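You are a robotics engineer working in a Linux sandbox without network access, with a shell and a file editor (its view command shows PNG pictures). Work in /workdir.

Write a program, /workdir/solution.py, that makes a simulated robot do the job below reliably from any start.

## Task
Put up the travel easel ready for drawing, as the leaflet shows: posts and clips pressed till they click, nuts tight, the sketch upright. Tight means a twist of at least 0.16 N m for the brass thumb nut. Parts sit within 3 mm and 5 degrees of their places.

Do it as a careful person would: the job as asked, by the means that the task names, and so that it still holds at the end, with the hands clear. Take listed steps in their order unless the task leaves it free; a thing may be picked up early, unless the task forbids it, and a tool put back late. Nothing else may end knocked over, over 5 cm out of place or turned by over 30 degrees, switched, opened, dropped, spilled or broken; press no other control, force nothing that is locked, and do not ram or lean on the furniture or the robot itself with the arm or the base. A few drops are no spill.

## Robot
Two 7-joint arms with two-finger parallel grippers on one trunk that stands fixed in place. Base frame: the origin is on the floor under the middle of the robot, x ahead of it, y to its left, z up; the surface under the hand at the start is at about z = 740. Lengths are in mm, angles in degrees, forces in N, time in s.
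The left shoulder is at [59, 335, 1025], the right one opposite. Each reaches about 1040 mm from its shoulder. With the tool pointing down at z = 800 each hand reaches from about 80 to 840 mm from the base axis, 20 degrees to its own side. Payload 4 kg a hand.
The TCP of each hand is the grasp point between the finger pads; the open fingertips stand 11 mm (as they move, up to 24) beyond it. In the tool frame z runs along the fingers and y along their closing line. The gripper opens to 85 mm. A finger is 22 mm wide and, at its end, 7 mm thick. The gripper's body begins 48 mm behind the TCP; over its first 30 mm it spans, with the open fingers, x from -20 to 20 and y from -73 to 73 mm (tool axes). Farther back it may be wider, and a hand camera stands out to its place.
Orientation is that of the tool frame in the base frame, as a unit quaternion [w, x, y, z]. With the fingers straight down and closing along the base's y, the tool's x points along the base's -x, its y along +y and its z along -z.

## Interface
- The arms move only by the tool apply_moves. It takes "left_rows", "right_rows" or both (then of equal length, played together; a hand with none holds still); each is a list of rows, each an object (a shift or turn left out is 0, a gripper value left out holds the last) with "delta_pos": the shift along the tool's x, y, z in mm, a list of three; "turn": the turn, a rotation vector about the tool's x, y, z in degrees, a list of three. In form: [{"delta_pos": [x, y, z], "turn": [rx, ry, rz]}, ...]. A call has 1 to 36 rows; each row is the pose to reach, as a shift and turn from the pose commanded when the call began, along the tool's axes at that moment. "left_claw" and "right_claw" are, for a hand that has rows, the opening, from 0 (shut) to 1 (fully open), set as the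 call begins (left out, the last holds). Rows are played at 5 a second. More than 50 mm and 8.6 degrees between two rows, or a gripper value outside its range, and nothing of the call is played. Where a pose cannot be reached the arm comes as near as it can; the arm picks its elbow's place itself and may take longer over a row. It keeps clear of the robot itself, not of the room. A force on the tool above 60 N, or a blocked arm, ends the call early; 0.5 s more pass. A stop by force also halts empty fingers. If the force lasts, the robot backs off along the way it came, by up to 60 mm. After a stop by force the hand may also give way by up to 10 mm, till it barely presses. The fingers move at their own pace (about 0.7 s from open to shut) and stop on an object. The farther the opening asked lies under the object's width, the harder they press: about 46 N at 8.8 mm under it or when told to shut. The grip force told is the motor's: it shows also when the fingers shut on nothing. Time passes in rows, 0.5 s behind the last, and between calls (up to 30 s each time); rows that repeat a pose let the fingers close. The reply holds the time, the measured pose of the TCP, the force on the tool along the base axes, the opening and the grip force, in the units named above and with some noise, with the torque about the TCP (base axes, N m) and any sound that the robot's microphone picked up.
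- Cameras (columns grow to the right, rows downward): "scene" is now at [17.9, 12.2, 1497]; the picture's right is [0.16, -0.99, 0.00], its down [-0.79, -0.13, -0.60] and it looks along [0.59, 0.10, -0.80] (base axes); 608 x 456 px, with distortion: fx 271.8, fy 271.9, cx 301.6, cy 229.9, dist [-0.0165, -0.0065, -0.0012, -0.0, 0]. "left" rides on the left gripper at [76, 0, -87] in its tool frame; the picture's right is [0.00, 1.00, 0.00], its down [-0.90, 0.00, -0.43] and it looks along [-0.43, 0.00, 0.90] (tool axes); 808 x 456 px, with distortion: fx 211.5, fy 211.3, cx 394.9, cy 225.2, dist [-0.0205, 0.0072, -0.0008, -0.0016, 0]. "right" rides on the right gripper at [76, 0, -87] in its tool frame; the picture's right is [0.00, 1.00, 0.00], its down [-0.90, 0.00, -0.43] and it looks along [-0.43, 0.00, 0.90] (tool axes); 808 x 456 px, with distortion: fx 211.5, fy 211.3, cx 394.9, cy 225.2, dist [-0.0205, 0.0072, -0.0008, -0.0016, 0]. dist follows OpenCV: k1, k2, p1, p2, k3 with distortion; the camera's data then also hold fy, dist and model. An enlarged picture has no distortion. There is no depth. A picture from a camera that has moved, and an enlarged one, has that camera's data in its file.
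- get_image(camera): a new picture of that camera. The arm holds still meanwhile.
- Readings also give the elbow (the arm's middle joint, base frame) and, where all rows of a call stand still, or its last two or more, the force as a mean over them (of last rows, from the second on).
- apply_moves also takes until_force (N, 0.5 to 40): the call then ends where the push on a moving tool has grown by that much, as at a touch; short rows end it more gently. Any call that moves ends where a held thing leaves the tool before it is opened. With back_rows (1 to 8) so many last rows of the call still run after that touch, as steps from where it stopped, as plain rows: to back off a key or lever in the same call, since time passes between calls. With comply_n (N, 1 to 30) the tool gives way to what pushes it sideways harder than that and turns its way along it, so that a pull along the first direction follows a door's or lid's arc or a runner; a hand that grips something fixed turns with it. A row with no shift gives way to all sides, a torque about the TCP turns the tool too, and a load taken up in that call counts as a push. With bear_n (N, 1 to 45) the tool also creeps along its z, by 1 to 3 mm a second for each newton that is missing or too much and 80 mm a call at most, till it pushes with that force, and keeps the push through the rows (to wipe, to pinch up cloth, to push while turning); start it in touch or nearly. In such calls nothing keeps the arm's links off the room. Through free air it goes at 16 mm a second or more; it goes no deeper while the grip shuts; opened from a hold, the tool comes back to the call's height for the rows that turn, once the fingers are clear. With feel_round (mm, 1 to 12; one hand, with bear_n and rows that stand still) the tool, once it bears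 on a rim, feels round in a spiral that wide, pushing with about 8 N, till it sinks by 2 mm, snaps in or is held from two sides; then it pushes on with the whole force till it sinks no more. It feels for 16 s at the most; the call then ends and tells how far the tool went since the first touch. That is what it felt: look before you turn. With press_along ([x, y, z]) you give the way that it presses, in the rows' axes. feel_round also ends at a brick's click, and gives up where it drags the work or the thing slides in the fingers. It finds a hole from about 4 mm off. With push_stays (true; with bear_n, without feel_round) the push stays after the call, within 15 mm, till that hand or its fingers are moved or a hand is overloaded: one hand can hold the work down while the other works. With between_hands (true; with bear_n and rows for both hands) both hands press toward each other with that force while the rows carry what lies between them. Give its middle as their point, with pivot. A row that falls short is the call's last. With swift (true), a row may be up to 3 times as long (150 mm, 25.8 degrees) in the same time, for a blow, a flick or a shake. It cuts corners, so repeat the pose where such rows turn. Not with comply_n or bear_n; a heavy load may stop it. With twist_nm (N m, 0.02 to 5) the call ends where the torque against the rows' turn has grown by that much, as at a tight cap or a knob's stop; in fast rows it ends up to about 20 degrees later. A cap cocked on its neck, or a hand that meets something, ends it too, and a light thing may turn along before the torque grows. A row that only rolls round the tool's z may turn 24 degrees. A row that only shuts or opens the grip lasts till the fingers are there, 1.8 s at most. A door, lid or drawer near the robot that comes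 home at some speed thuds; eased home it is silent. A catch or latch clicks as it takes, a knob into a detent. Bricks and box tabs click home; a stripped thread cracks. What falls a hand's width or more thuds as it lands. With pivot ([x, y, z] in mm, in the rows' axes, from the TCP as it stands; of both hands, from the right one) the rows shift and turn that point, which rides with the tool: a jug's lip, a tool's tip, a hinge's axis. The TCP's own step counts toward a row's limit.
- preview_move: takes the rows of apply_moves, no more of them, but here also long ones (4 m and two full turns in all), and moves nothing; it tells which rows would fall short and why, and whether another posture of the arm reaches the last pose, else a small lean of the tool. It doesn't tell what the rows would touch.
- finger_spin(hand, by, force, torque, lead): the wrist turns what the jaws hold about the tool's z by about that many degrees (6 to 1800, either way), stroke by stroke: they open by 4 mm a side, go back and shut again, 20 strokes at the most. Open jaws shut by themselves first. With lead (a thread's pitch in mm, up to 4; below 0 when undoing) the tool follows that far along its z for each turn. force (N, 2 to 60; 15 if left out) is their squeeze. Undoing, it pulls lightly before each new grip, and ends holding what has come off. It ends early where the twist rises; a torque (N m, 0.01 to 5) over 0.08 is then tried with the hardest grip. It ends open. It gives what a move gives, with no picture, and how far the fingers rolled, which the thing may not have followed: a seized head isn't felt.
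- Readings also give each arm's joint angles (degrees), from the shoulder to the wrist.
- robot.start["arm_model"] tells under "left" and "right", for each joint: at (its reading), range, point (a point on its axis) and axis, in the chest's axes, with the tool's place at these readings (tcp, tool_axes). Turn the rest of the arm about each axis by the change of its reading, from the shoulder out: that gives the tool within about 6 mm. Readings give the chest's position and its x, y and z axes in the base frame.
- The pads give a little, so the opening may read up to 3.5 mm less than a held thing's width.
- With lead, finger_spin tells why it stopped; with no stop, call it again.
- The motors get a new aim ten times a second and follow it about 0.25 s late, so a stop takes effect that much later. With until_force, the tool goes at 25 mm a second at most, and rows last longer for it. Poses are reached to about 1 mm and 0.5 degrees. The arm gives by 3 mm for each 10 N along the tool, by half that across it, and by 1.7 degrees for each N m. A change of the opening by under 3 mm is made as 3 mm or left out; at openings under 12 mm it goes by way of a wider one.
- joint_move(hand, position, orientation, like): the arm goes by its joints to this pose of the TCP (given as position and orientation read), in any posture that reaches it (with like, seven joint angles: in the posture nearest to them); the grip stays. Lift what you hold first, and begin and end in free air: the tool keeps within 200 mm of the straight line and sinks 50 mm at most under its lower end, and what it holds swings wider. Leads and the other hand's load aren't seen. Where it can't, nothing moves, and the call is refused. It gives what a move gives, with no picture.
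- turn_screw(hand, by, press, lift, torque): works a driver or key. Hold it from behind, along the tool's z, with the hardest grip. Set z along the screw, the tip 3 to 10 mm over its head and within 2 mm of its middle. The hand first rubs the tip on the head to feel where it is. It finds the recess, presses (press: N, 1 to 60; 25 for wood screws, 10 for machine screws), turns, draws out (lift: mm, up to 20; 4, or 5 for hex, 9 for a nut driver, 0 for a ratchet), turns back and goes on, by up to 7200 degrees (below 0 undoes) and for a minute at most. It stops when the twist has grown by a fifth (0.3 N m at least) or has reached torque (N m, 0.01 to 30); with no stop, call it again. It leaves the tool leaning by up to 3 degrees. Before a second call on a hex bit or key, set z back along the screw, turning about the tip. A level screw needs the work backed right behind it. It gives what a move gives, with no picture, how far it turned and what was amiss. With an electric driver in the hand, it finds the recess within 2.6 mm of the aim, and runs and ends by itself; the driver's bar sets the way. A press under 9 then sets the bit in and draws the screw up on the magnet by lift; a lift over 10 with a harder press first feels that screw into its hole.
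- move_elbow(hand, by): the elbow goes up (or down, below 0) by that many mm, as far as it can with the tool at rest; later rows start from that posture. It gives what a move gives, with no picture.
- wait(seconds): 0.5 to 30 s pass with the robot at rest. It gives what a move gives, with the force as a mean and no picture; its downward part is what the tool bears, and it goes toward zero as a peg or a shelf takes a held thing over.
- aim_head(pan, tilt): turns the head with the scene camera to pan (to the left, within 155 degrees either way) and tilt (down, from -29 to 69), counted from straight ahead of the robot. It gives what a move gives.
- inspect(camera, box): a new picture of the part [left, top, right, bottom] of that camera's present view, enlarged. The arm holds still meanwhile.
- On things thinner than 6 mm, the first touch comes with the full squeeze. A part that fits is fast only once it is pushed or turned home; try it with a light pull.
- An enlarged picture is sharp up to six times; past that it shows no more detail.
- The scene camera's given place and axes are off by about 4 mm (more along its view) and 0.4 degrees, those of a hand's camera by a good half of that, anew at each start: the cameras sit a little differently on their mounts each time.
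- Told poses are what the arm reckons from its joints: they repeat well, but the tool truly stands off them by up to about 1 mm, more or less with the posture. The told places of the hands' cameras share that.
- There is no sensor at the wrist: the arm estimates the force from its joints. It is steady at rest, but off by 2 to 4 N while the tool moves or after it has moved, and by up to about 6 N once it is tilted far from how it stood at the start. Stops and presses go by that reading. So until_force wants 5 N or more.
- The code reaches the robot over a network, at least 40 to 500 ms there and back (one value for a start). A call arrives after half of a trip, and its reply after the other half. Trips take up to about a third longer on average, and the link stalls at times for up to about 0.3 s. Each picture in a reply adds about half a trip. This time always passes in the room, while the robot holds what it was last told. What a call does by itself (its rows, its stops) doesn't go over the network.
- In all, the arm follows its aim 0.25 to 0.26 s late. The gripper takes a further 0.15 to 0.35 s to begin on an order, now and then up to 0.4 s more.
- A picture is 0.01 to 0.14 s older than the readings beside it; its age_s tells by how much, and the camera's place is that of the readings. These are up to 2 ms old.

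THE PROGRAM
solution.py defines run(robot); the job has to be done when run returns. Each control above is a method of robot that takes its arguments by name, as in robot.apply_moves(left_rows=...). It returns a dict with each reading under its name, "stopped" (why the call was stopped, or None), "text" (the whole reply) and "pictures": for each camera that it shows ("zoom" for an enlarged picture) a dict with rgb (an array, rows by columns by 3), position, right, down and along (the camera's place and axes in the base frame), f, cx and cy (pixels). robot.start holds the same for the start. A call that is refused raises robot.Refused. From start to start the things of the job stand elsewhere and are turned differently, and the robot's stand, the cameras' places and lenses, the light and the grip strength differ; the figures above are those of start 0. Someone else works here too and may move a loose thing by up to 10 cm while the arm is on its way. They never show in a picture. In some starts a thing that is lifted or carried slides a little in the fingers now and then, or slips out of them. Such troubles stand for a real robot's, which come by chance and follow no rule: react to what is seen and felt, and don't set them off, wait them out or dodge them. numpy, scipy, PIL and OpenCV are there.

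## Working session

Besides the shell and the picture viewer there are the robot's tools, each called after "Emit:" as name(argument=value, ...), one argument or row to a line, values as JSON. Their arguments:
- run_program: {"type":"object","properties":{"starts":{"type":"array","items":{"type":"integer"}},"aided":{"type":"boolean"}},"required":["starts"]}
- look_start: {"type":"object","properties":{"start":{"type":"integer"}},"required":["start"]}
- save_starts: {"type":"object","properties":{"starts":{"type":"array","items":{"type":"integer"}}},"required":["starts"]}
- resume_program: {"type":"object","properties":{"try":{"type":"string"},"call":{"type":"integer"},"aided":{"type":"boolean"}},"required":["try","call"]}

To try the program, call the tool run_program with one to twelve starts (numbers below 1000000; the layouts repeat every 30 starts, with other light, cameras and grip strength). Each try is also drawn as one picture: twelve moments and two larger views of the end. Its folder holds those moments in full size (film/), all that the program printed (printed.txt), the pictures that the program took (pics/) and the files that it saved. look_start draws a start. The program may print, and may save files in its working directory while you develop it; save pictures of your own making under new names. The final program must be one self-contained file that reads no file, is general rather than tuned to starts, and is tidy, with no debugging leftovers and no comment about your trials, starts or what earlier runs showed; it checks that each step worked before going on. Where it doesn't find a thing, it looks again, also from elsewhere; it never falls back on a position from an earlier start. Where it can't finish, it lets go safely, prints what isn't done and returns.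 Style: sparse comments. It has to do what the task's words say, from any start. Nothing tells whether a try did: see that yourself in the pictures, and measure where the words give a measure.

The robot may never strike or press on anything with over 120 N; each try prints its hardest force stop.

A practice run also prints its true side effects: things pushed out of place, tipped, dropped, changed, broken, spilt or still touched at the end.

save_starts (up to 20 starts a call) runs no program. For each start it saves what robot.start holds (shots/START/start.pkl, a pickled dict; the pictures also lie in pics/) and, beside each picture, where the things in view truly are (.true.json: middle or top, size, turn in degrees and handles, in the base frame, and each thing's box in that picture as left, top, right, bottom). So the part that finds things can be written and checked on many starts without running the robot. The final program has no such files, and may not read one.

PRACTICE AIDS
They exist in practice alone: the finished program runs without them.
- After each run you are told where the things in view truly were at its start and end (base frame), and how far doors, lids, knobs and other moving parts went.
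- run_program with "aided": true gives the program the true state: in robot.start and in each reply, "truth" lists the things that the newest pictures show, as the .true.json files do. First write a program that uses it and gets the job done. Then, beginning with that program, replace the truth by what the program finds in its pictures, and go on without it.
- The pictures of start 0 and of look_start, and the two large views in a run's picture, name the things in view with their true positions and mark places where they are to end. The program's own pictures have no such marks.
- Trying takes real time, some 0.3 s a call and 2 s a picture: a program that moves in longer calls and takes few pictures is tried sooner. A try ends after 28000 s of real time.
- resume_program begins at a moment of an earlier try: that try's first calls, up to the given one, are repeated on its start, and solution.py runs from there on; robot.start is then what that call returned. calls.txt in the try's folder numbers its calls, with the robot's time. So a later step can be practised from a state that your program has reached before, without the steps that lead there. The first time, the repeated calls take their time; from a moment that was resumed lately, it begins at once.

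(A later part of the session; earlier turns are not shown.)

```bash
cd /workdir/dev; cat e_robot.py f_table.py
```

```text
# ---------------------------------------------------------------- the arms

UPPER_ARM, FOREARM, WRIST = 420.8, 314.3, 309.5
DOWN = turn(Y, 180)
HOVER = 70.0


class Rig:
    """The robot's calls and its latest readings. Catches are clicks heard and nuts come tight."""

    def __init__(self, robot):
        self.robot, self.last = robot, robot.start
        self.lenses = robot.start['pictures']
        self.greys = {name: table_grey(picture) for name, picture in self.lenses.items()}
        self.catches = 0

    def call(self, method, **arguments):
        try:
            reply = getattr(self.robot, method)(**arguments)
        except self.robot.Refused as refusal:
            raise Trouble(f'{method} was refused: {refusal}')
        if 'left_position' in reply:
            self.last = reply
        self.catches += bool(re.search(r'heard.*(snap|click)|rose to the torque', reply['text']))
        return reply

    def enlarge(self, camera, middle, zoom):
        size = np.array(self.lenses[camera]['rgb'].shape[1::-1])
        half = size / 2 / np.clip(zoom, 1.01, 6)
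        middle = np.clip(middle, half, size - half)
        corners = np.r_[middle - half, middle + half].round().astype(int)
        return self.call('inspect', camera=camera, box=corners.tolist())['pictures']['zoom']


class Hand:
    def __init__(self, rig, name):
        self.rig, self.name = rig, name
        self.side = 1 if name == 'left' else -1
        self.shoulder = np.add(rig.last['chest position'], (59, 335.3 * self.side, 0))
        self.home = pose((400, 570 * self.side, 1030), Z * (180 + 9 * self.side)) @ DOWN
        self.mount = MOUNT
        self.thing = self.held = None
        self.idle_force = np.zeros(3)

    def reading(self, name):
        return self.rig.last[f'{self.name}_{name}']

    @property
    def pose(self):
        w, x, y, z = self.reading('orientation')
        return pose(self.reading('position'), Rotation.from_quat([x, y, z, w]).as_rotvec(degrees=True))

    @property
    def width(self):
        return self.reading('width')

    def posture(self, T):
        """Stretch of the arm, lean of the upper arm, bend of the wrist and roll of the last joint."""
        z = T[..., :3, 2]
        line = T[..., :3, 3] - WRIST * z - self.shoulder
        stretch, way = np.linalg.norm(line, axis=-1, keepdims=True), unit(line)
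        along = (UPPER_ARM ** 2 - FOREARM ** 2 + stretch ** 2) / (2 * stretch)
        elbow = way * along + unit(Z - way * way[..., 2:]) * np.sqrt(np.maximum(UPPER_ARM ** 2 - along ** 2, 0))
        axis = np.cross(line - elbow, z)
        roll = np.degrees(np.arctan2((axis * T[..., :3, 0]).sum(-1), -(axis * T[..., :3, 1]).sum(-1)))
        return stretch[..., 0], angle(way, Z) - angle(way, elbow), angle(line - elbow, z), -roll * self.side

    def strain(self, T):
        """A cost that grows toward the limits of the arm and of the room, and is infinite beyond them."""
        stretch, lean, bend, roll = self.posture(T)
        wrist = T[..., :3, 3] - WRIST * T[..., :3, 2]
        aside = np.abs(wrist[..., 1])
        trunk = np.hypot(np.maximum(wrist[..., 0], 0), np.maximum(aside - 330, 0))
        other = np.hypot(wrist[..., 0] - 120, wrist[..., 1] + self.shoulder[1])
        shares = np.array([ramp(stretch, 680, 727), ramp(stretch, 380, 290), ramp(lean, 18, 3), ramp(bend, 95, 112),
                           0.7 * ramp(bend, 25, 5), ramp(np.abs(roll), 120, 165),
                           ramp(trunk, 260, 125), ramp(aside, 610, 690), 0.9 * ramp(other, 200, 90)])
        return np.where(shares.max(0) < 1, 2 * (shares ** 2).sum(0), np.inf)

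    def within_reach(self, T, lean=3):
        """The pose, shifted level till the arm is neither stretched nor its upper half near upright."""
        line = T[:3, 3] - WRIST * T[:3, 2] - self.shoulder
        out, elbow = np.hypot(*line[:2]), carry(turn(Y, lean), Z * UPPER_ARM)
        near, far, beyond = np.sqrt(np.maximum(np.square([290, 727, FOREARM]) - (line[2] - [0, 0, elbow[2]]) ** 2, 0))
        return moved(T, np.r_[line[:2], 0] * (np.clip(out, max(near, elbow[0] + beyond), far) / out - 1))

    @property
    def flipped(self):
        """Whether the shoulder or the wrist is bent the other way than usual."""
        joints = self.reading('joint angles')
        return joints[1] < 3 or abs(joints[4]) > 120 or joints[5] < -15

    def drifted(self, limit):
        """Whether the arm has left its usual posture, with the elbow up, by more than this angle."""
        return self.flipped or abs(self.reading('joint angles')[2]) > limit

    def rows(self, poses):
        rows, back, last = [], inv(self.pose), np.zeros(3)
        for T in poses:
            short = rotvec(back @ T)
            last = min(short, short - 360 * unit(short), key=lambda way: np.linalg.norm(way - last))
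            rows.append({'delta_pos': (back @ T)[:3, 3].tolist(), 'turn': last.tolist()})
        return rows

    def reaches(self, poses):
        rows = self.rows(poses[::-(len(poses) // 36 + 1)][::-1])
        return 'short' not in self.rig.call('preview_move', **{f'{self.name}_rows': rows})['text']

    def move(self, poses, width=None, **how):
        """One call through the poses."""
        if width is not None:
            how[f'{self.name}_claw'] = float(np.clip(width / 85, 0, 1))
        reply = self.rig.call('apply_moves', **{f'{self.name}_rows': self.rows(poses)}, **how)
        if self.thing and 'left the tool' in reply['text']:
            lost, self.thing = self.thing, None
            lost.upset = True
            if lies(lost.shape, lost.last):
                lost.last = laid(lost.shape, self.pose @ self.held)
            raise Trouble(f'the {lost.kind} slipped out')
        return reply

    def follow(self, poses, width=None):
        """Goes through the poses in free air."""
        for start in range(0, len(poses), 20):
            part = poses[start:start + 20]
            stopped = self.move(part + part[-1:], width)['stopped']
            if not stopped and 2.5 < apart(self.pose, part[-1])[0] < 30:
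                stopped = self.move(blend(self.pose, part[-1], 10) + part[-1:])['stopped']
            self.idle_force = np.array(self.reading('wrist_force'))
            distance, twist = apart(self.pose, part[-1])
            if stopped or distance > 8 or twist > 4:
                raise Trouble(f'the {self.name} hand stopped short: {stopped}')

    def line(self, T, width=None, step=30):
        self.follow(blend(self.pose, T, step), width)

    def feel(self, T, force, slow=0):
        """Goes straight to T, slowly at both ends, or till it meets this force; gives what is left."""
        start = self.pose
        length = np.linalg.norm(T[:3, 3] - start[:3, 3])
        marks = [0]
        while marks[-1] < length:
            gentle = marks[-1] < slow or marks[-1] > length - 10
            marks.append(min(marks[-1] + (1.5 if gentle else max(4, length / 18)), length))
        poses = []
        for mark in marks[1:] + marks[-1:]:
            poses.append(start @ pose(rotvec=rotvec(inv(start) @ T) * min(mark / 8, mark / length + 0.5, 1)))
            poses[-1][:3, 3] += (T[:3, 3] - start[:3, 3]) * mark / length
        self.move(poses, until_force=force)
        return (T[:3, 3] - self.pose[:3, 3]) @ unit(T[:3, 3] - start[:3, 3])

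    def press(self, way, force, **how):
        """Pushes one way with this force and keeps the push; gives how far the hand went."""
        start = self.pose
        self.move([start] * 6, bear_n=float(np.clip(force - self.idle_force @ way, 1, 45)),
                  press_along=(way @ start[:3, :3]).tolist(), **how)
        return (self.pose - start)[:3, 3] @ way

    def withdraw(self):
        self.line(self.within_reach(self.pose @ shift(z=-HOVER)), step=15)

    def untangle(self, T):
        """Goes to a pose by the joints, into the usual posture; false if there is no such way."""
        x, y, z, w = Rotation.from_matrix(T[:3, :3]).as_quat()
        with contextlib.suppress(Trouble):
            self.rig.call('joint_move', hand=self.name, position=T[:3, 3].tolist(), orientation=[w, x, y, z],
                          like=[-35, 20, 0, 88, 0, 72, 26])
        return apart(self.pose, T)[0] < 15

    def jaws(self, width):
        return self.move([self.pose], width)

    def look(self, points):
        """An enlarged picture of the points."""
        place, lens = self.pose @ self.mount, self.rig.lenses[self.name]
        size = np.array(lens['rgb'].shape[1::-1])
        seen = carry(inv(place), points)
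        uv = np.clip(lens['f'] * seen[:, :2] / np.maximum(seen[:, 2:], 1) + (lens['cx'], lens['cy']), 0, size)
        picture = self.rig.enlarge(self.name, (uv.min(0) + uv.max(0)) / 2, (size / (np.ptp(uv, axis=0) + 16)).min())
        view = View(picture, place, self.rig.greys[self.name])
        view.blockers = [(gripper(round(self.width), False), self.pose, 1.5)]
        return view

    def calibrate(self):
        """Finds how the camera sits on the hand from the open fingers in its picture."""
        pads = open_pads()
        view = self.look(carry(self.pose, np.vstack([pads.corners, pads.corners + 15 * Z])))
        view.place, view.blockers, T = MOUNT, [], np.eye(4)
        for reach in (7, 1.5):
            fit = Fit(pads, T, view, give=(4, 4, 4, 0.25, 0.25, 0.25), axes=MOUNT, reach=reach)
            T = fit.pose
        self.mount = inv(T) @ MOUNT
        return fit.support > 0.7


# ---------------------------------------------------------------- what is on the table

KIT = ('base', 'leaflet', 'rack', 'holder', 'cradle', 'ledge', 'rail', 'arm', 'arm', 'bottle', 'eraser',
       'nut', 'nut', 'short post', 'short post', 'clip', 'clip')
FITTINGS = ('leaflet', 'rack', 'holder', 'cradle')
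GENTLE, ROUND, SHEETS = ('eraser', 'bottle'), ('nut', 'bottle'), ('board', 'pad')
PLAIN = {'clip': 0.8}
AREA = ((170, 900), (-660, 740))
LEVEL = (5, 5, 0.05, 0.05, 0.05, 5)
NEARLY_LEVEL = (5, 5, 0.6, 0.25, 0.25, 5)
ROUGH = (6, 6, 4, 0.5, 0.5, 6)
STOWED = (5, 5, 0.5, 1.5, 1.5, 5)
LOOSE = (5, 5, 5, 6, 6, 6)
ODDS = {NEARLY_LEVEL: 1.0, STOWED: 0.9, LOOSE: 0.8}


class Thing:
    """A thing is upset if it may lie any way up: after a fall, or once it was not where it had been."""

    def __init__(self, kind, carrier=None, slot=None):
        self.kind, self.shape = kind, SHAPES[kind]
        self.carrier, self.slot = carrier, slot
        self.pose = self.last = None
        self.upset = False

    @property
    def middle(self):
        return carry(self.pose, self.shape.middle)

    def corners(self, margin=0):
        return carry(self.pose, self.shape.corners + margin * unit(self.shape.corners - self.shape.middle))

    def cloud(self):
        return carry(self.pose, self.shape.skin(int(np.clip(self.shape.radius / 30, 3, 8)))[:, :3])


def laid(shape, T):
    """The pose nearest to T in which the shape rests on the table."""
    rest = max(shape.rests, key=lambda rest: rest[2, :3] @ T[2, :3])
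    middle = shift(*carry(T, shape.middle))
    T = middle @ pose(rotvec=swing(T[:3, :3] @ rest[2, :3], Z)) @ inv(middle) @ T
    return moved(T, -Z * headroom(shape, T))


def lies(shape, T):
    return max(apart(laid(shape, T), T)) < 1.5


def usual_rest(kind):
    """How a thing of this kind is laid out."""
    T = {'short post': turn(Y, 90), 'clip': UPRIGHT}.get(kind)
    return np.eye(4) if T is None else moved(T, -Z * carry(T, SHAPES[kind].corners)[:, 2].min())


@functools.cache
def distinct_rests(kind):
    """The ways in which a part can lie, with only one of those that look the same."""
    rests, twins = [], TWINS.get(kind, [np.eye(4)])
    for T in sorted(SHAPES[kind].rests, key=lambda T: -T[2, 2].round(1) - 0.01 * T[2, 0]):
        low = carry(T, SHAPES[kind].corners)[:, 2].max() < 130
        if low and all(angle(T[2, :3], (rest @ twin)[2, :3]) > 20 for rest in rests for twin in twins):
            rests.append(T)
    return rests


def likest(kind, T, wanted):
    """Of the poses in which a part looks as it does at T, the nearest to a wanted one."""
    if kind in ROUND:
        return frame(T[:3, 3], wanted[:3, 1], T[:3, 2])
    return min((T @ twin for twin in TWINS.get(kind, [np.eye(4)])), key=lambda T: apart(T, wanted)[1])


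def propped(shape, T, eye, cloud):
    """The pose in which a shape that is seen at T comes to rest on the table and on a cloud of points."""
    relief = np.full((512, 512), TABLE)
    np.maximum.at(relief, tuple((cloud[:, :2] // 4).astype(int).T), cloud[:, 2])
    relief = cv2.morphologyEx(relief, cv2.MORPH_CLOSE, np.ones((3, 3)))
    middle, skin = carry(T, shape.middle), shape.skin(4)[:, :3] - shape.middle
    tilts = Rotation.from_rotvec(box(range(-12, 13, 2), range(-12, 13, 2), (0,)), degrees=True)
    T = T.copy()
    for _ in range(4):
        options = tilts.as_matrix() @ T[:3, :3]
        points = skin[::len(skin) // 1500 + 1] @ options.transpose(0, 2, 1)
        under = relief[tuple(np.moveaxis((points[..., :2] + middle[:2]) // 4, 2, 0).astype(int))]
        heights = (under - points[..., 2]).max(1)
        best = np.argmin(heights + tilts.magnitude())
        middle = eye + (middle - eye) * (heights[best] - eye[2]) / (middle[2] - eye[2])
        T[:3, :3], T[:3, 3] = options[best], middle - options[best] @ shape.middle
    return T


def wide_fit(shape, T, view, others, give, spans=None, axes=None, reach=3.0):
    """The fit from T, or a clearly better one from farther round it."""
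    if axes is None:
        axes = frame(carry(T, shape.middle), T[:3, np.abs(T[2, :3]).argmin()], Z)
    best, around = Fit(shape, T, view, others, give, axes, reach), T
    for turning in (1, 0) if spans else ():
        if best.support < 0.9:
            for start in sweep(view, shape, around, [(s, at, 0.6) for s, at in others],
                               np.multiply(spans, np.repeat([1, turning], 3)), around @ inv(T) @ axes, 2 + turning):
                fit = Fit(shape, start, view, others, give, start @ inv(T) @ axes, 2)
                best = fit if fit.score > best.score + 0.03 else best
        around = best.pose
    return best


def best_fit(kind, shape, T, view, others, give=LEVEL, spans=None, reach=3.0):
    """The best of the fits from T and from the poses that look much like it."""
    middle, lying = shift(*shape.middle), kind in GRIPS and lies(shape, T)
    starts = [T @ middle @ alike @ inv(middle) for alike in ALIKE.get(kind, [np.eye(4)])]
    fits = [wide_fit(shape, laid(shape, T) if lying else T, view, others, give, spans, reach=reach) for T in starts]
    return max(fits, key=lambda fit: fit.merit * (1 + 0.02 * (fit is fits[0])))


class Table:
    """The easel, the parts that are still loose and the things that they stand in."""

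    def __init__(self):
        self.things = []
        for kind in KIT:
            thing = Thing(kind)
            self.things += [thing] + [Thing(rider, thing, slot) for rider, slot in RIDERS.get(kind, ())]
        self.easel = self.things[0]
        self.members = [(self.easel.shape, np.eye(4))]
        self.seen_spots, self.blanks = [], []

    def known(self, *but):
        return [thing for thing in self.things if thing.pose is not None and thing not in but]

    def others(self, *but):
        return [(thing.shape, thing.pose) for thing in self.known(*but)]

    def cloud(self, *but):
        return np.vstack([thing.cloud() for thing in self.known(*but)])

    def attach(self, thing, place):
        self.things.remove(thing)
        self.members.append((thing.shape, place))
        self.easel.shape = Shape.union(self.members)

    def riders(self, thing):
        return [rider for rider in self.things if rider.carrier is thing]

    def forget(self, thing):
        thing = thing.carrier or thing
        thing.upset = thing.kind in GRIPS
        for member in [thing] + self.riders(thing):
            if member.pose is not None:
                member.last, member.pose = member.pose, None

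    def clear(self, thing, T):
        """Whether a thing at T would be outside of all the others."""
        return all(gap(thing.shape, T, other.cloud()) > -min(3, thing.shape.size.min() / 4)
                   and gap(other.shape, other.pose, carry(T, [thing.shape.middle])) > 0 for other in self.known(thing))

    def blank(self, thing, T):
        """Whether the head was wrong before about such a thing at T."""
        return any(kind == thing.kind and np.linalg.norm(spot - carry(T, thing.shape.middle)) < 20
                   for kind, spot in self.blanks)

    def search(self, thing, shape, view, area, rests, piled=False):
        """Fits of a thing's shape among what the others leave unexplained, the likeliest last."""
        others, part = self.others(thing), thing.kind in GRIPS
        least = 0.4 if area is AREA else 0.7
        tints = unexplained(view, others, piled, {*shape.tints, 'clutter'} - {None})
        headings = (-130, -50) if thing.kind == 'leaflet' else (0, 360)
        found = sorted((item for rest in rests for item in Search(view, tints, shape, rest).best(area, headings)
                        if item[0] > 0.3), key=lambda item: -item[0])
        if piled:
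            cloud = self.cloud(thing)
            found = [(score, propped(shape, T, view.place[:3, 3], cloud)) for score, T in found[:14]]
        found = [(score, T) for score, T in found if not (area is AREA and self.blank(thing, T))
                 and (not lies(shape, T) if piled else not part or self.clear(thing, T))]
        fits, give = [], LOOSE if piled else LEVEL if part else ROUGH
        for score, T in found[:10]:
            if area is not AREA or not fits or score > fits[-1][0] - 0.75:
                spans = (8, 8, 0, 0, 0, 12) if thing.upset and score > found[0][0] - 0.1 else None
                fit = best_fit(thing.kind, shape, T, view, others, give, spans, 3 + shape.radius / 40)
                if fit.support > least and fit.score > 0.28 and (score + fit.score > 0.88 or fit.support > 0.75):
                    fits = sorted(fits + [(score + fit.score, fit)], key=lambda item: item[0])
        return [fit for _, fit in fits]

    def find(self, thing, view, area=AREA, any_way=False):
        """Looks for a thing, with what rides in it, where it last was and then all over the area."""
        riders, shape, part, fits = self.riders(thing), thing.shape, thing.kind in GRIPS, []
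        if riders:
            shape = Shape.union([(shape, np.eye(4))] + [(rider.shape, rider.slot) for rider in riders])
        if thing.last is not None and not any_way and not (area is AREA and self.blank(thing, thing.last)):
            fit = wide_fit(shape, thing.last, view, self.others(), LEVEL if part else ROUGH, (8, 8, 0, 0, 0, 5))
            if fit.good and fit.score > 0.28 and (area is AREA or fit.support > 0.7):
                fits = [fit]
        for piled in (False, True)[:1 + any_way]:
            rests = distinct_rests(thing.kind) if any_way else [usual_rest(thing.kind)]
            fits = fits or self.search(thing, shape, view, area, rests, piled)
        if fits:
            T = fits[-1].pose
            thing.pose = T if part else frame(np.r_[T[:2, 3], TABLE], np.cross(Z, T[:3, 0]), Z)
            thing.upset |= any_way
            self.seen_spots += [] if thing.upset else [thing.middle[:2]]
            for rider in riders:
                rider.pose = thing.pose @ rider.slot
            for rider in riders:
                rider.pose = best_fit(rider.kind, rider.shape, rider.pose, view, self.others(rider), reach=2).pose

    def shows(self, view, thing):
        points = carry(thing.pose, thing.shape.edges[::10, :3])
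        return view.seen(points, [(shape, T, 1) for shape, T in self.others(thing)]).mean() > 0.6

    def measure(self, thing, view):
        """Fits a thing in a close view; forgets it and gives false if it is not there."""
        shape, others = thing.shape, self.others(thing, thing.carrier)
        starts = [(thing.pose, NEARLY_LEVEL if thing is self.easel or lies(shape, thing.pose) else STOWED)]
        if thing.upset and not lies(shape, thing.pose):
            T = propped(shape, thing.pose, view.place[:3, 3], self.cloud(thing))
            starts += [(thing.pose, LOOSE), (T, NEARLY_LEVEL if lies(shape, T) else STOWED)]
        spans = (21, 21, 0, 0, 0, 2 if thing is self.easel else 10)
        fits = [(best_fit(thing.kind, shape, T, view, others, give, spans), give) for T, give in starts]
        if thing.upset:
            area, rests = np.add.outer(thing.middle[:2], (-50, 50)), distinct_rests(thing.kind)
            fits += [(rival, NEARLY_LEVEL) for rival in self.search(thing, shape, view, area, rests)]
            rests = [moved(rest, Z * headroom(shape, thing.pose)) for rest in rests]
            fits += [(rival, LOOSE) for rival in self.search(thing, shape, view, area, rests, True)]
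        fit, give = max(fits, key=lambda item: item[0].evidence * item[0].good * item[0].tint ** 0.5 * ODDS[item[1]])
        if fit.good:
            thing.pose = laid(shape, fit.pose) if give is NEARLY_LEVEL else fit.pose
        else:
            self.blanks.append((thing.kind, thing.middle))
            self.forget(thing)
        return fit.good

    def review(self, view):
        """Forgets the things that the view shows to be gone."""
        for thing in self.known():
            if thing.pose is not None and thing.kind not in FITTINGS and self.shows(view, thing):
                fit = Fit(thing.shape, thing.pose, view, self.others(thing), LEVEL, reach=3)
                if fit.score < 0.28 or fit.support < 0.4:
                    self.forget(thing)

    def find_lost(self, view, area=AREA):
        for any_way in (False, True):
            for thing in self.things:
                if thing.pose is None and thing.carrier is None and (thing.kind in GRIPS or not any_way):
                    self.find(thing, view, area, any_way)

    def lacks(self, kind=None):
        """The things that have not been found: all of them, or those needed to fit a part of this kind."""
        lost = [thing for thing in self.things if thing.pose is None]
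        at_hand = any(thing.kind == kind for thing in self.known())
        return [thing for thing in lost if kind is None or thing is self.easel or thing.kind == kind and not at_hand]

    def free_spots(self, radius, spacing, count):
        """Spots with room round them between the things, spread over the table's middle."""
        cloud = cKDTree(self.cloud()[::5, :2])
        hull = ConvexHull(self.seen_spots).equations
        spots = box(range(260, 720, 15), range(-380, 400, 15), (TABLE,))
        spots = spots[(spots[:, :2] @ hull[:, :2].T + hull[:, 2]).max(1) < 0]
        room = cloud.query(spots[:, :2])[0]
        merit = np.minimum(room, radius + 50) - 0.1 * np.hypot(spots[:, 0] - 450, spots[:, 1])
        chosen = []
        for k in np.argsort(-merit):
            if room[k] > 25 and len(chosen) < count and all(np.linalg.norm(spots[k] - spot) > spacing for spot in chosen):
                chosen.append(spots[k])
        return chosen
```

```bash
cd /workdir/dev; cat g_plan.py; cat h_job.py | head -150
```

```text
# ---------------------------------------------------------------- choosing grips and ways

GAP, SEATED = 14.0, 2.8
# These parts slide home by themselves when they are let go this far short of their seats.
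SLIDING = {'ledge': 20.0, 'nut': SEATED, 'board': 8.0, 'pad': 8.0}


class Seat:
    """A place for a part on the easel.

    The part goes in by depth, against the direction out, and is let go at the pose release.
    Where the hand has more to do after that, it must also reach its grip on the pose sequel.
    """

    def __init__(self, name, kind, place, depth, out=None, release=None, sequel=None):
        self.name, self.kind, self.place, self.depth, self.sequel = name, kind, place, depth, sequel
        self.out = place[:3, 2] if out is None else out
        self.release = place if release is None else release

    def turned(self, T):
        return Seat(self.name, self.kind, self.place @ T, self.depth, self.out, self.release @ T, self.sequel)


POSTS = [Seat(f'the {side} {kind}', kind, shift(x, y, DECK), 16)
         for kind, y in (('tall post', POST_Y), ('short post', -POST_Y))
         for side, x in (('left', -POST_X), ('right', POST_X))]


def steady(kind, rest):
    """Whether a part may be left lying so between two grips."""
    up = rest[2, :3]
    if 'post' in kind:
        return abs(up[2]) < 0.5
    if kind == 'clip':
        return abs(up[0]) < 0.5 and up[1] > -0.5
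    return up[2] > 0.99 and kind not in SHEETS or kind == 'nut' and up[0] > 0.94


class Surroundings:
    """The room that a hand has while it handles a thing."""

    def __init__(self, table, thing=None):
        sure = [other for other in table.known(thing) if other is table.easel or thing and other is thing.carrier]
        self.sure, self.rough = (np.vstack([np.zeros((1, 3))] + [other.cloud() for other in group])
                                 for group in (sure, table.known(thing, *sure)))
        self.all = np.vstack([self.sure, self.rough])

    def room(self, shape, T):
        return min(gap(shape, T, self.all), headroom(shape, T))

    def grip_cost(self, T, width):
        """What it costs to close on something at T; infinite where the hand would hit something."""
        shape = gripper(round(width + SPARE))
        T = T @ shift(z=fingertip(width) - fingertip(width + SPARE))
        if headroom(shape, T) < 1.2 or gap(shape, T, self.sure) < 0.8:
            return np.inf
        near = min(gap(shape, T, self.rough), self.room(gripper(85), T @ shift(z=-HOVER)))
        return np.inf if near < 1.5 else 5 * ramp(near, 10, 1.5) ** 2


def pose_cost(hand, T, lift):
    """What the arm's reach and the camera's view cost at tool poses, hovering and lifted too."""
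    lifted = T.copy()
    lifted[..., :3, 3] += lift
    strain = np.maximum.reduce([hand.strain(T), hand.strain(T @ shift(z=-HOVER)), hand.strain(lifted)])
    tilt, slant = angle(T[..., :3, 2], -Z), angle(T[..., :3, :3] @ MOUNT[:3, 2], -Z)
    return np.where(tilt > 66, np.inf, strain + (tilt / 55) ** 2 + 2.5 * ramp(slant, 45, 80) ** 2)


class Plan:
    """The cheapest chain of grips that takes a thing to a goal, set down on the way if need be.

    Stops are (pose, lift, toll, seat); the starts have an infinite toll, the goals have none. Room is
    checked only for the grips that a chain uses, and the search is repeated till a whole chain has passed.
    """

    def __init__(self, hands, table, thing, stops, failed):
        self.thing, self.grips = thing, GRIPS[thing.kind]
        self.around = Surroundings(table, thing)
        twins = TWINS[thing.kind] if thing.upset and thing.kind in TWINS else [np.eye(4)]
        self.stops = [(thing.pose @ twin, Z * 35, np.inf, None) for twin in twins] + stops
        self.tolls = np.array([toll for _, _, toll, _ in self.stops])
        self.costs = np.full((len(self.stops), len(hands), len(self.grips.poses)), np.inf, np.float32)
        sights = inv(self.grips.poses @ MOUNT)[:, 1:3] @ np.c_[thing.shape.corners, np.ones(len(thing.shape.corners))].T
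        for costs, (T, lift, toll, seat) in zip(self.costs, self.stops):
            tools = T @ self.grips.poses
            free = headroom(gripper(round(self.grips.widths.max())), tools) > 1.2
            free &= ~self.grips.makeshift | (seat is None)
            if thing.kind == 'nut' and toll == 0:
                free &= self.grips.leans == 0
            for k, hand in enumerate(hands):
                costs[k, free] = pose_cost(hand, tools[free], lift)
                if seat and seat.sequel is not None:
                    costs[k] += hand.strain(table.easel.pose @ seat.sequel @ self.grips.poses)
        for hand, grip in failed:
            self.costs[:, hands.index(hand)] += 1.5 * (np.abs(self.grips.poses - grip)[:, :3, :3].max((1, 2)) < 0.1)
        self.costs += self.grips.costs / 2 + 0.8 * (sights.sum(1).min(1) < 0)
        self.checked = set()
        self.cost, self.legs = self.cheapest()
        while not all([self.passes(stop, grip) for *ends, _, grip in self.legs for stop in ends]):
            self.cost, self.legs = self.cheapest()

    def cheapest(self):
        costs = self.costs.reshape(len(self.stops), -1)
        to_go, rounds = np.where(self.tolls == 0, 0, np.inf), []
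        for _ in range(4):
            setting = costs + np.float32(to_go + self.tolls)[:, None]
            taking = costs + setting.min(0)
            rounds.append((taking, setting))
            to_go = np.where(self.tolls == 0, 0, taking.min(1))
        stop, legs = to_go[np.isinf(self.tolls)].argmin(), []
        cost = to_go[stop]
        while self.tolls[stop] > 0 and np.isfinite(cost):
            taking, setting = rounds.pop()
            option = taking[stop].argmin()
            legs.append((stop, setting[:, option].argmin(), *divmod(option, len(self.grips.poses))))
            stop = legs[-1][1]
        return cost, legs

    def room_cost(self, stop, grip):
        return self.around.grip_cost(self.stops[stop][0] @ self.grips.poses[grip], self.grips.widths[grip])

    def passes(self, stop, grip):
        """Whether a grip has all the room it wants; if not, the stop's grips are costed for room, once."""
        T, _, toll, seat = self.stops[stop]
        if seat is None and np.isfinite(toll) and gap(self.thing.shape, T, self.around.all) < 20:
            self.costs[stop] = np.inf
        elif stop in self.checked or self.room_cost(stop, grip) == 0:
            return True
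        self.checked.add(stop)
        for other in np.flatnonzero(np.isfinite(self.costs[stop]).any(0)):
            self.costs[stop, :, other] += self.room_cost(stop, other)
        return False


def ways(hand, goal, around, width, floor):
    """Paths to a goal that keep the hand and its load clear and above a floor, the lowest first."""
    start, shapes = hand.pose, [(gripper(round(width)), np.eye(4))]
    if hand.thing:
        shapes.append((hand.thing.shape, hand.held))
    for level in np.arange(min(start[2, 3], goal[2, 3]), 1200, 22):
        up, over = (hand.within_reach(moved(T, Z * max(level - T[2, 3], 0))) for T in (start, goal))
        options = []
        for laps in (0, 1, -1):
            across = [hand.within_reach(T, 14) for T in blend(up, over, 40, laps=laps)[:-1]] + [over]
            rolls = np.unwrap(hand.posture(np.array([start] + across))[3], period=360)
            rolls += 360 * round((hand.reading('joint angles')[6] - rolls[0]) / 360)
            options.append((abs(rolls[-1]), across))
        across = min(options, key=lambda option: option[0])[1]
        checks = [T for A, B in zip([up] + across, across) for T in blend(A, B, 22, 5)]
        if all(headroom(shape, T @ held) > floor and around.room(shape, T @ held) > 18
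               for T in checks for shape, held in shapes):
            yield [T for A, B in zip([start, up] + across, [up] + across + [goal]) for T in blend(A, B, 42, 8.3)
                   if max(apart(A, B)) > 0.3] + [goal]


# ---------------------------------------------------------------- handling

class Worker:
    """Finds parts, takes them and sets them down."""

    def __init__(self, robot):
        self.rig = Rig(robot)
        self.hands = [Hand(self.rig, name) for name in ('left', 'right')]
        self.table = Table()
        self.easel = self.table.easel
        self.head_error, self.sightings = np.eye(4), []
        self.part, self.failed, self.tried = None, [], None

    def glide(self, hand, goal, width=None):
        """Goes to a pose over everything on the table; false if the arm would not follow."""
        around = Surroundings(self.table, hand.thing)
        floor = 180 if self.easel.pose is None else 0
        for path in itertools.islice(ways(hand, goal, around, max(width or 0, hand.width), floor), 0, 5, 2):
            if hand.reaches(path):
                hand.follow(path, width)
                return True
        return False

    def send_home(self, hand):
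        home, width = (moved(hand.home, Z * 110), None) if hand.thing else (hand.home, 85)
        if hand.flipped or not self.glide(hand, home, width):
            hand.line(hand.within_reach(moved(hand.pose, Z * max(home[2, 3] - hand.pose[2, 3], 1))), width)
            if not (hand.untangle(home) or self.glide(hand, home)):
                raise Trouble(f'the {hand.name} hand has no way back')
        if hand.drifted(25):
            hand.untangle(home)

    def travel(self, hand, goal, width=None):
        if not self.glide(hand, goal, width):
            self.send_home(hand)
            if not self.glide(hand, goal, width):
                raise Trouble(f'the {hand.name} hand has no way there')

    def park(self, but=None):
        for hand in self.hands:
            if apart(hand.pose, hand.home)[0] > 15 and (hand is not but or hand.drifted(50)):
                self.send_home(hand)

    def overview(self):
        self.park()
        self.rig.call('aim_head', pan=4, tilt=53)
        picture = stitch([self.rig.enlarge('scene', (u, v), 3) for v in (150, 295) for u in (108, 304, 500)])
        return View(picture, camera_pose(picture) @ self.head_error, self.rig.greys['scene'])

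    def choices(self, tools, width, spare):
        """The tool poses that leave room round the hand, as (cost, hand, pose), the easiest first."""
        around = Surroundings(self.table, self.part)
        options = [(cost, hand, T) for hand in self.hands for cost, T in zip(pose_cost(hand, tools, Z), tools)]
        for cost, hand, T in sorted(options, key=lambda option: option[0]):
            if np.isfinite(cost) and around.room(gripper(width), T) > spare:
                yield cost, hand, T

    def reach_for(self, tools, width, spare, hover=HOVER):
        """Takes the hand that suits best to just before one of the tool poses."""
        for _, hand, T in self.choices(np.array(tools), width, spare):
            self.park(but=hand)
            self.travel(hand, T @ shift(z=-hover), 85)
            return hand, T
        raise Trouble('neither hand reaches there')

    def hover(self, spot, distance=330):
        """Takes the hand that can best look down on a spot there."""
        tools = []
        for yaw, lean in itertools.product(yaws(12), (15, 30, 45)):
            T = yaw @ turn(Y, lean) @ DOWN
            eye = T @ MOUNT
            tools.append(moved(T, spot - eye[:3, 3] - distance * (eye[:3, 2] + 0.15 * eye[:3, 1])))
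        return self.reach_for(tools, 85, 25, 0)[0]

    def correct_head(self, view, rough):
        """Finds how the head's camera sits from its sightings, and shifts what only it has seen."""
        rays, points = map(np.array, zip(*self.sightings))
        told = view.place @ inv(self.head_error)

        def misses(error):
            seen = carry(inv(told @ pose(error[:3], error[3:])), points)
            return np.r_[np.cross(seen, rays).ravel() / 1.2, error / (4, 4, 6, 0.4, 0.4, 0.4)]

        error = least_squares(misses, np.zeros(6), loss='soft_l1').x
        self.head_error = pose(error[:3], error[3:])
        view.place = told @ self.head_error
        for thing in self.table.known():
            if thing in rough:
                ray, offset = view.place[:3, :3] @ rough[thing], view.place[:3, 3] - thing.middle
                thing.pose = moved(thing.pose, offset - ray * offset[2] / ray[2])

    def confirm(self, view, finds):
        """Looks from above at what the head has found; true if all of it is there."""
        rough, blanks = {thing: unit(carry(inv(view.place), thing.middle)) for thing in finds}, len(self.table.blanks)
        while things := [thing for thing in self.table.known() if thing in rough and thing.kind not in FITTINGS]:
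            near = np.array([thing.middle for thing in things if np.linalg.norm(thing.middle - things[0].middle) < 240])
            spot = (near.min(0) + near.max(0) + 2 * things[0].middle) / 4
            try:
                hand = self.hover(spot)
            except Trouble:
                del rough[things[0]]
                continue
            close = hand.look(spot + square(150, 0))
            for thing in things:
                if thing.pose is not None and (thing is things[0] or self.table.shows(close, thing)):
                    ray = rough.pop(thing)
                    if not self.table.measure(thing, hand.look(thing.corners(40)) if thing.upset else close):
                        self.table.find(thing.carrier or thing, close, np.add.outer(spot[:2], (-170, 170)))
                    elif not thing.upset:
                        self.sightings.append((ray, thing.middle))
                        self.correct_head(view, rough)
        return len(self.table.blanks) == blanks

    def survey(self):
        """Looks from the head for what has moved or is missing."""
        view = self.overview()
        self.table.review(view)
        for _ in range(3):
            known = self.table.known()
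            self.table.find_lost(view)
            if self.confirm(view, self.table.known(*known)):
                break

    def find_lost(self, kind=None):
        """Finds what is missing, if need be by searching from above."""
        self.survey()
        spots = [carry(thing.last, thing.shape.middle)[:2] for thing in self.table.lacks() if thing.last is not None]
        for spot in spots + list(itertools.product((660, 360), (-420, -140, 140, 420))):
            if self.table.lacks():
                with contextlib.suppress(Trouble):
                    view = self.hover(np.r_[spot, TABLE]).look(np.r_[spot, TABLE] + square(150, 0))
                    self.table.find_lost(view, np.add.outer(spot, (-170, 170)))
        for thing in self.table.lacks(kind or 'base'):
            raise Trouble(f'the {thing.kind} is not to be seen')

    def take_stock(self):
        for hand in self.hands:
            if not (hand.calibrate() or hand.calibrate()):
                hand.mount = MOUNT
        self.find_lost()

    def stops(self, thing, seat, spacing):
        """Where a thing may be set down: its seat, a free socket, or the table."""
        E = self.easel.pose
        stops = [(E @ seat.release @ same, E[:3, :3] @ seat.out * (seat.depth + GAP), 0, seat.turned(same))
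                 for same in SAME.get(seat.kind, [np.eye(4)])]
        if 'post' in seat.kind:
            for socket in self.free_sockets(thing):
```

```bash
cd /workdir/dev; sed -n 151,400p h_job.py
```

```text
                for yaw in yaws(4):
                    loose = Seat(None, seat.kind, socket.place @ yaw @ shift(z=3), socket.depth - 3)
                    stops.append((E @ loose.place, Z * (loose.depth + GAP), 2.5, loose))
        rests = [rest for rest in thing.shape.rests
                 if steady(thing.kind, rest) or thing.upset and angle(rest[2, :3], thing.pose[2, :3]) < 3]
        spots = self.table.free_spots(thing.shape.radius, spacing, 50000 // spacing ** 2)
        for spot, yaw, rest in itertools.product(spots, yaws(12), rests):
            stops.append((shift(*spot) @ yaw @ rest, Z * GAP, 3.5, None))
        return stops

    def free_sockets(self, thing):
        taken = [place for _, place in self.table.members[1:]]
        taken += [inv(self.easel.pose) @ other.pose for other in self.table.known(thing, self.easel)]
        return [seat for seat in POSTS if all(apart(seat.place, place)[0] > 20 for place in taken)]

    def plan(self, things, seat):
        """The best plan for any of the things; the table is searched more closely for room if need be."""
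        for spacing in (70, 35):
            plan = min((Plan(self.hands, self.table, thing, self.stops(thing, seat, spacing), self.failed)
                        for thing in things), key=lambda plan: plan.cost)
            if plan.legs:
                break
        return plan

    def bring(self, seat, chosen=None):
        """Takes a part in a grip that suits its seat; gives the hand and the seat, turned to suit the grip."""
        for _ in range(10):
            plan = self.plan([chosen] if chosen else [thing for thing in self.table.known() if thing.kind == seat.kind], seat)
            chosen = plan.thing
            if not plan.legs:
                if chosen.upset or lies(chosen.shape, chosen.pose):
                    self.drag(chosen)
                self.table.forget(chosen)
                raise Trouble(f'the {seat.kind} could not be gripped where it lay')
            start, stop, hand, grip = plan.legs[0]
            hand = self.hands[hand]
            self.tried = hand, plan.grips.poses[grip]
            if not self.take(hand, chosen, plan.stops[start][0], plan.grips.poses[grip], plan.grips.widths[grip]):
                continue
            T, _, toll, target = plan.stops[stop]
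            if toll == 0:
                return hand, target
            if target:
                self.insert(hand, target)
            else:
                self.lay_down(hand, T)
            self.let_go(hand, lying=target is None)
        raise Trouble(f'the {seat.kind} does not keep still')

    def drag(self, thing):
        """Presses on a part with the shut fingers and draws it into the open, or over from its side."""
        around, cloud, options = Surroundings(self.table, thing), thing.cloud(), []
        top = cloud[np.argmax(cloud[:, 2] - 0.3 * np.linalg.norm((cloud - thing.middle)[:, :2], axis=1))]
        for way in (yaw[:3, 0] * length for yaw in yaws(16) for length in (30, 70)):
            gaps = [gap(thing.shape, moved(thing.pose, way * t), around.all) for t in np.linspace(0, 1, 9)]
            if min(gaps) > min(gaps[0], 3) - 1:
                astray = np.linalg.norm((top + way)[:2] - (480, 0))
                options.append((0.15 * astray + 20 * unit(way) @ thing.pose[:3, 2] - gaps[-1], way))
        tools = np.array([shift(*top + 5 * Z) @ yaw @ turn(Y, lean) @ DOWN @ shift(z=-fingertip(0))
                          for yaw in yaws(12) for lean in (0, -15, 15, -30, 30)])
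        options.sort(key=lambda option: option[0])
        for (_, way), (_, hand, T) in itertools.product(options, self.choices(tools, 0, 1)):
            path = np.array([moved(T, way * t - 5 * Z) for t in (0, 0.5, 1)])
            if np.isfinite(pose_cost(hand, path, Z)).all() and min(around.room(gripper(0), at) for at in path) > 2:
                self.park(but=hand)
                self.travel(hand, T @ shift(z=-HOVER), 0)
                hand.line(T @ shift(z=-8))
                hand.feel(moved(T, -8 * Z), 6)
                hand.press(-Z, 7)
                hand.move(blend(hand.pose, moved(hand.pose, way), 4), until_force=11)
                thing.pose = moved(thing.pose, way)
                return hand.withdraw()

    def take(self, hand, thing, planned, grip, width):
        """Looks at a thing once more and lifts it; false if it lies otherwise than was planned for."""
        self.park(but=hand)
        self.travel(hand, planned @ grip @ shift(z=-HOVER), 85)
        if not self.table.measure(thing, hand.look(thing.corners(16))):
            raise Trouble(f'the {thing.kind} is not where it was')
        found = likest(thing.kind, thing.pose, planned)
        T, around = found @ grip, Surroundings(self.table, thing)
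        if max(apart(found, planned)) > 12 or np.isinf(around.grip_cost(T, width) + hand.strain(T)):
            return False
        hand.line(T @ shift(z=-32), width + SPARE, step=12)
        deeper = 3 if thing.kind == 'pencil' and thing.upset else 0
        if hand.feel(T @ shift(z=deeper), 9) < 2.5 + deeper:
            hand.jaws(width - 4 if thing.kind in GENTLE else 0)
        if abs(hand.width - width + 1) > 3.5:
            hand.jaws(max(hand.width, width) + SPARE)
            hand.withdraw()
            self.table.forget(thing)
            raise Trouble(f'the {thing.kind} did not come between the fingers')
        hand.thing, hand.held = thing, inv(hand.pose) @ found
        hand.held[1, 3] -= carry(hand.held, grip[:3, 3])[1]
        thing.last, thing.pose, thing.carrier = found, None, None
        hand.line(hand.within_reach(moved(hand.pose, Z * 35)), step=9)
        return True

    def measure_load(self, hand, view):
        """Finds how the part sits in the hand; false if the view does not show it."""
        thing, tool = hand.thing, hand.pose
        fit = wide_fit(thing.shape, tool @ hand.held, view, self.table.others(),
                       (1.2, 0.4, 1.2, 0.4, 0.8, 0.4), (9, 0, 9, 0, 15, 0), tool)
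        if fit.support > 0.5:
            hand.held = inv(tool) @ fit.pose
        return fit.support > PLAIN.get(thing.kind, 0.5)

    def measure_easel(self, view, near, loads=()):
        easel = self.easel
        fit = wide_fit(easel.shape, laid(SHAPES['base'], easel.pose), view, self.table.others(easel) + list(loads),
                       (3, 3, 0.6, 0.2, 0.2, 0.5), (12, 12, 0, 0, 0, 2), shift(*near))
        if fit.support < 0.5:
            self.table.forget(easel)
            raise Trouble('the easel is not where it was')
        easel.pose = fit.pose

    def aim(self, hand, seat):
        """Measures the part in the hand and the easel beside it; gives the tool's pose that seats the part."""
        thing, home = hand.thing, self.easel.pose @ seat.release
        corners = np.vstack([carry(T, thing.shape.corners) for T in (home, hand.pose @ hand.held)])
        view = hand.look((corners[:, None] + box((-25, 25), (-25, 25), (0,))).reshape(-1, 3))
        if not self.measure_load(hand, view) and not self.failed:
            raise Trouble(f'the {thing.kind} is not in the hand as it was taken')
        self.measure_easel(view, home[:3, 3], [(thing.shape, hand.pose @ hand.held)])
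        return self.easel.pose @ seat.release @ inv(hand.held)

    def offer(self, hand, seat):
        """Holds the part just off its seat; gives the tool's pose that seats it, and the way out."""
        tool, out = self.easel.pose @ seat.release @ inv(hand.held), self.easel.pose[:3, :3] @ seat.out
        for _ in range(3):
            above = moved(tool, out * (seat.depth + GAP))
            if max(apart(hand.pose, above)) > 25:
                self.travel(hand, above)
            else:
                hand.line(above)
            tool = self.aim(hand, seat)
            if max(apart(moved(tool, out * (seat.depth + GAP)), hand.pose)) < 4:
                break
        return tool, out

    def insert(self, hand, seat):
        """Guides the part into its seat. It never feels round on the studs, which would tip the arms."""
        past = 2 if seat.name else 0
        for nudge in (0 * X, Y, -Y, X, -X):
            tool, out = self.offer(hand, seat)
            tool = moved(tool, (self.easel.pose @ seat.place)[:3, :3] @ nudge * 1.2)
            hand.line(moved(tool, out * (seat.depth + 4)))
            left = hand.feel(moved(tool, -out * past), 8, slow=10) - past
            if left > SEATED and seat.kind not in SLIDING:
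                left -= hand.press(-out, 9, feel_round=4)
                hand.press(-out, 1.5)
            if left < SLIDING.get(seat.kind, SEATED):
                return
            hand.line(moved(hand.pose, out * (seat.depth + 5 - left)), step=6)
        raise Trouble(f'the {seat.kind} does not go in')

    def lay_down(self, hand, T, height=GAP):
        thing = hand.thing
        self.travel(hand, moved(T, Z * height) @ inv(hand.held))
        self.measure_load(hand, hand.look(carry(hand.pose @ hand.held, thing.shape.corners * 1.6)))
        hand.line(moved(T, Z * (height - 6)) @ inv(hand.held))
        hand.feel(moved(T, -Z * 1.5) @ inv(hand.held), 6)

    def let_go(self, hand, lying=False):
        thing, T = hand.thing, hand.pose @ hand.held
        hand.jaws(hand.width + SPARE)
        thing.pose, hand.thing = laid(thing.shape, T) if lying else T, None
        thing.upset &= lying
        hand.withdraw()

    def empty_hands(self):
        """Puts back what a hand still holds."""
        for hand in self.hands:
            if hand.thing and hand.width < 3:
                hand.thing = None
            if hand.thing:
                self.lay_down(hand, hand.thing.last, 35)
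                self.let_go(hand, lies(hand.thing.shape, hand.thing.last))
                self.part = None
```

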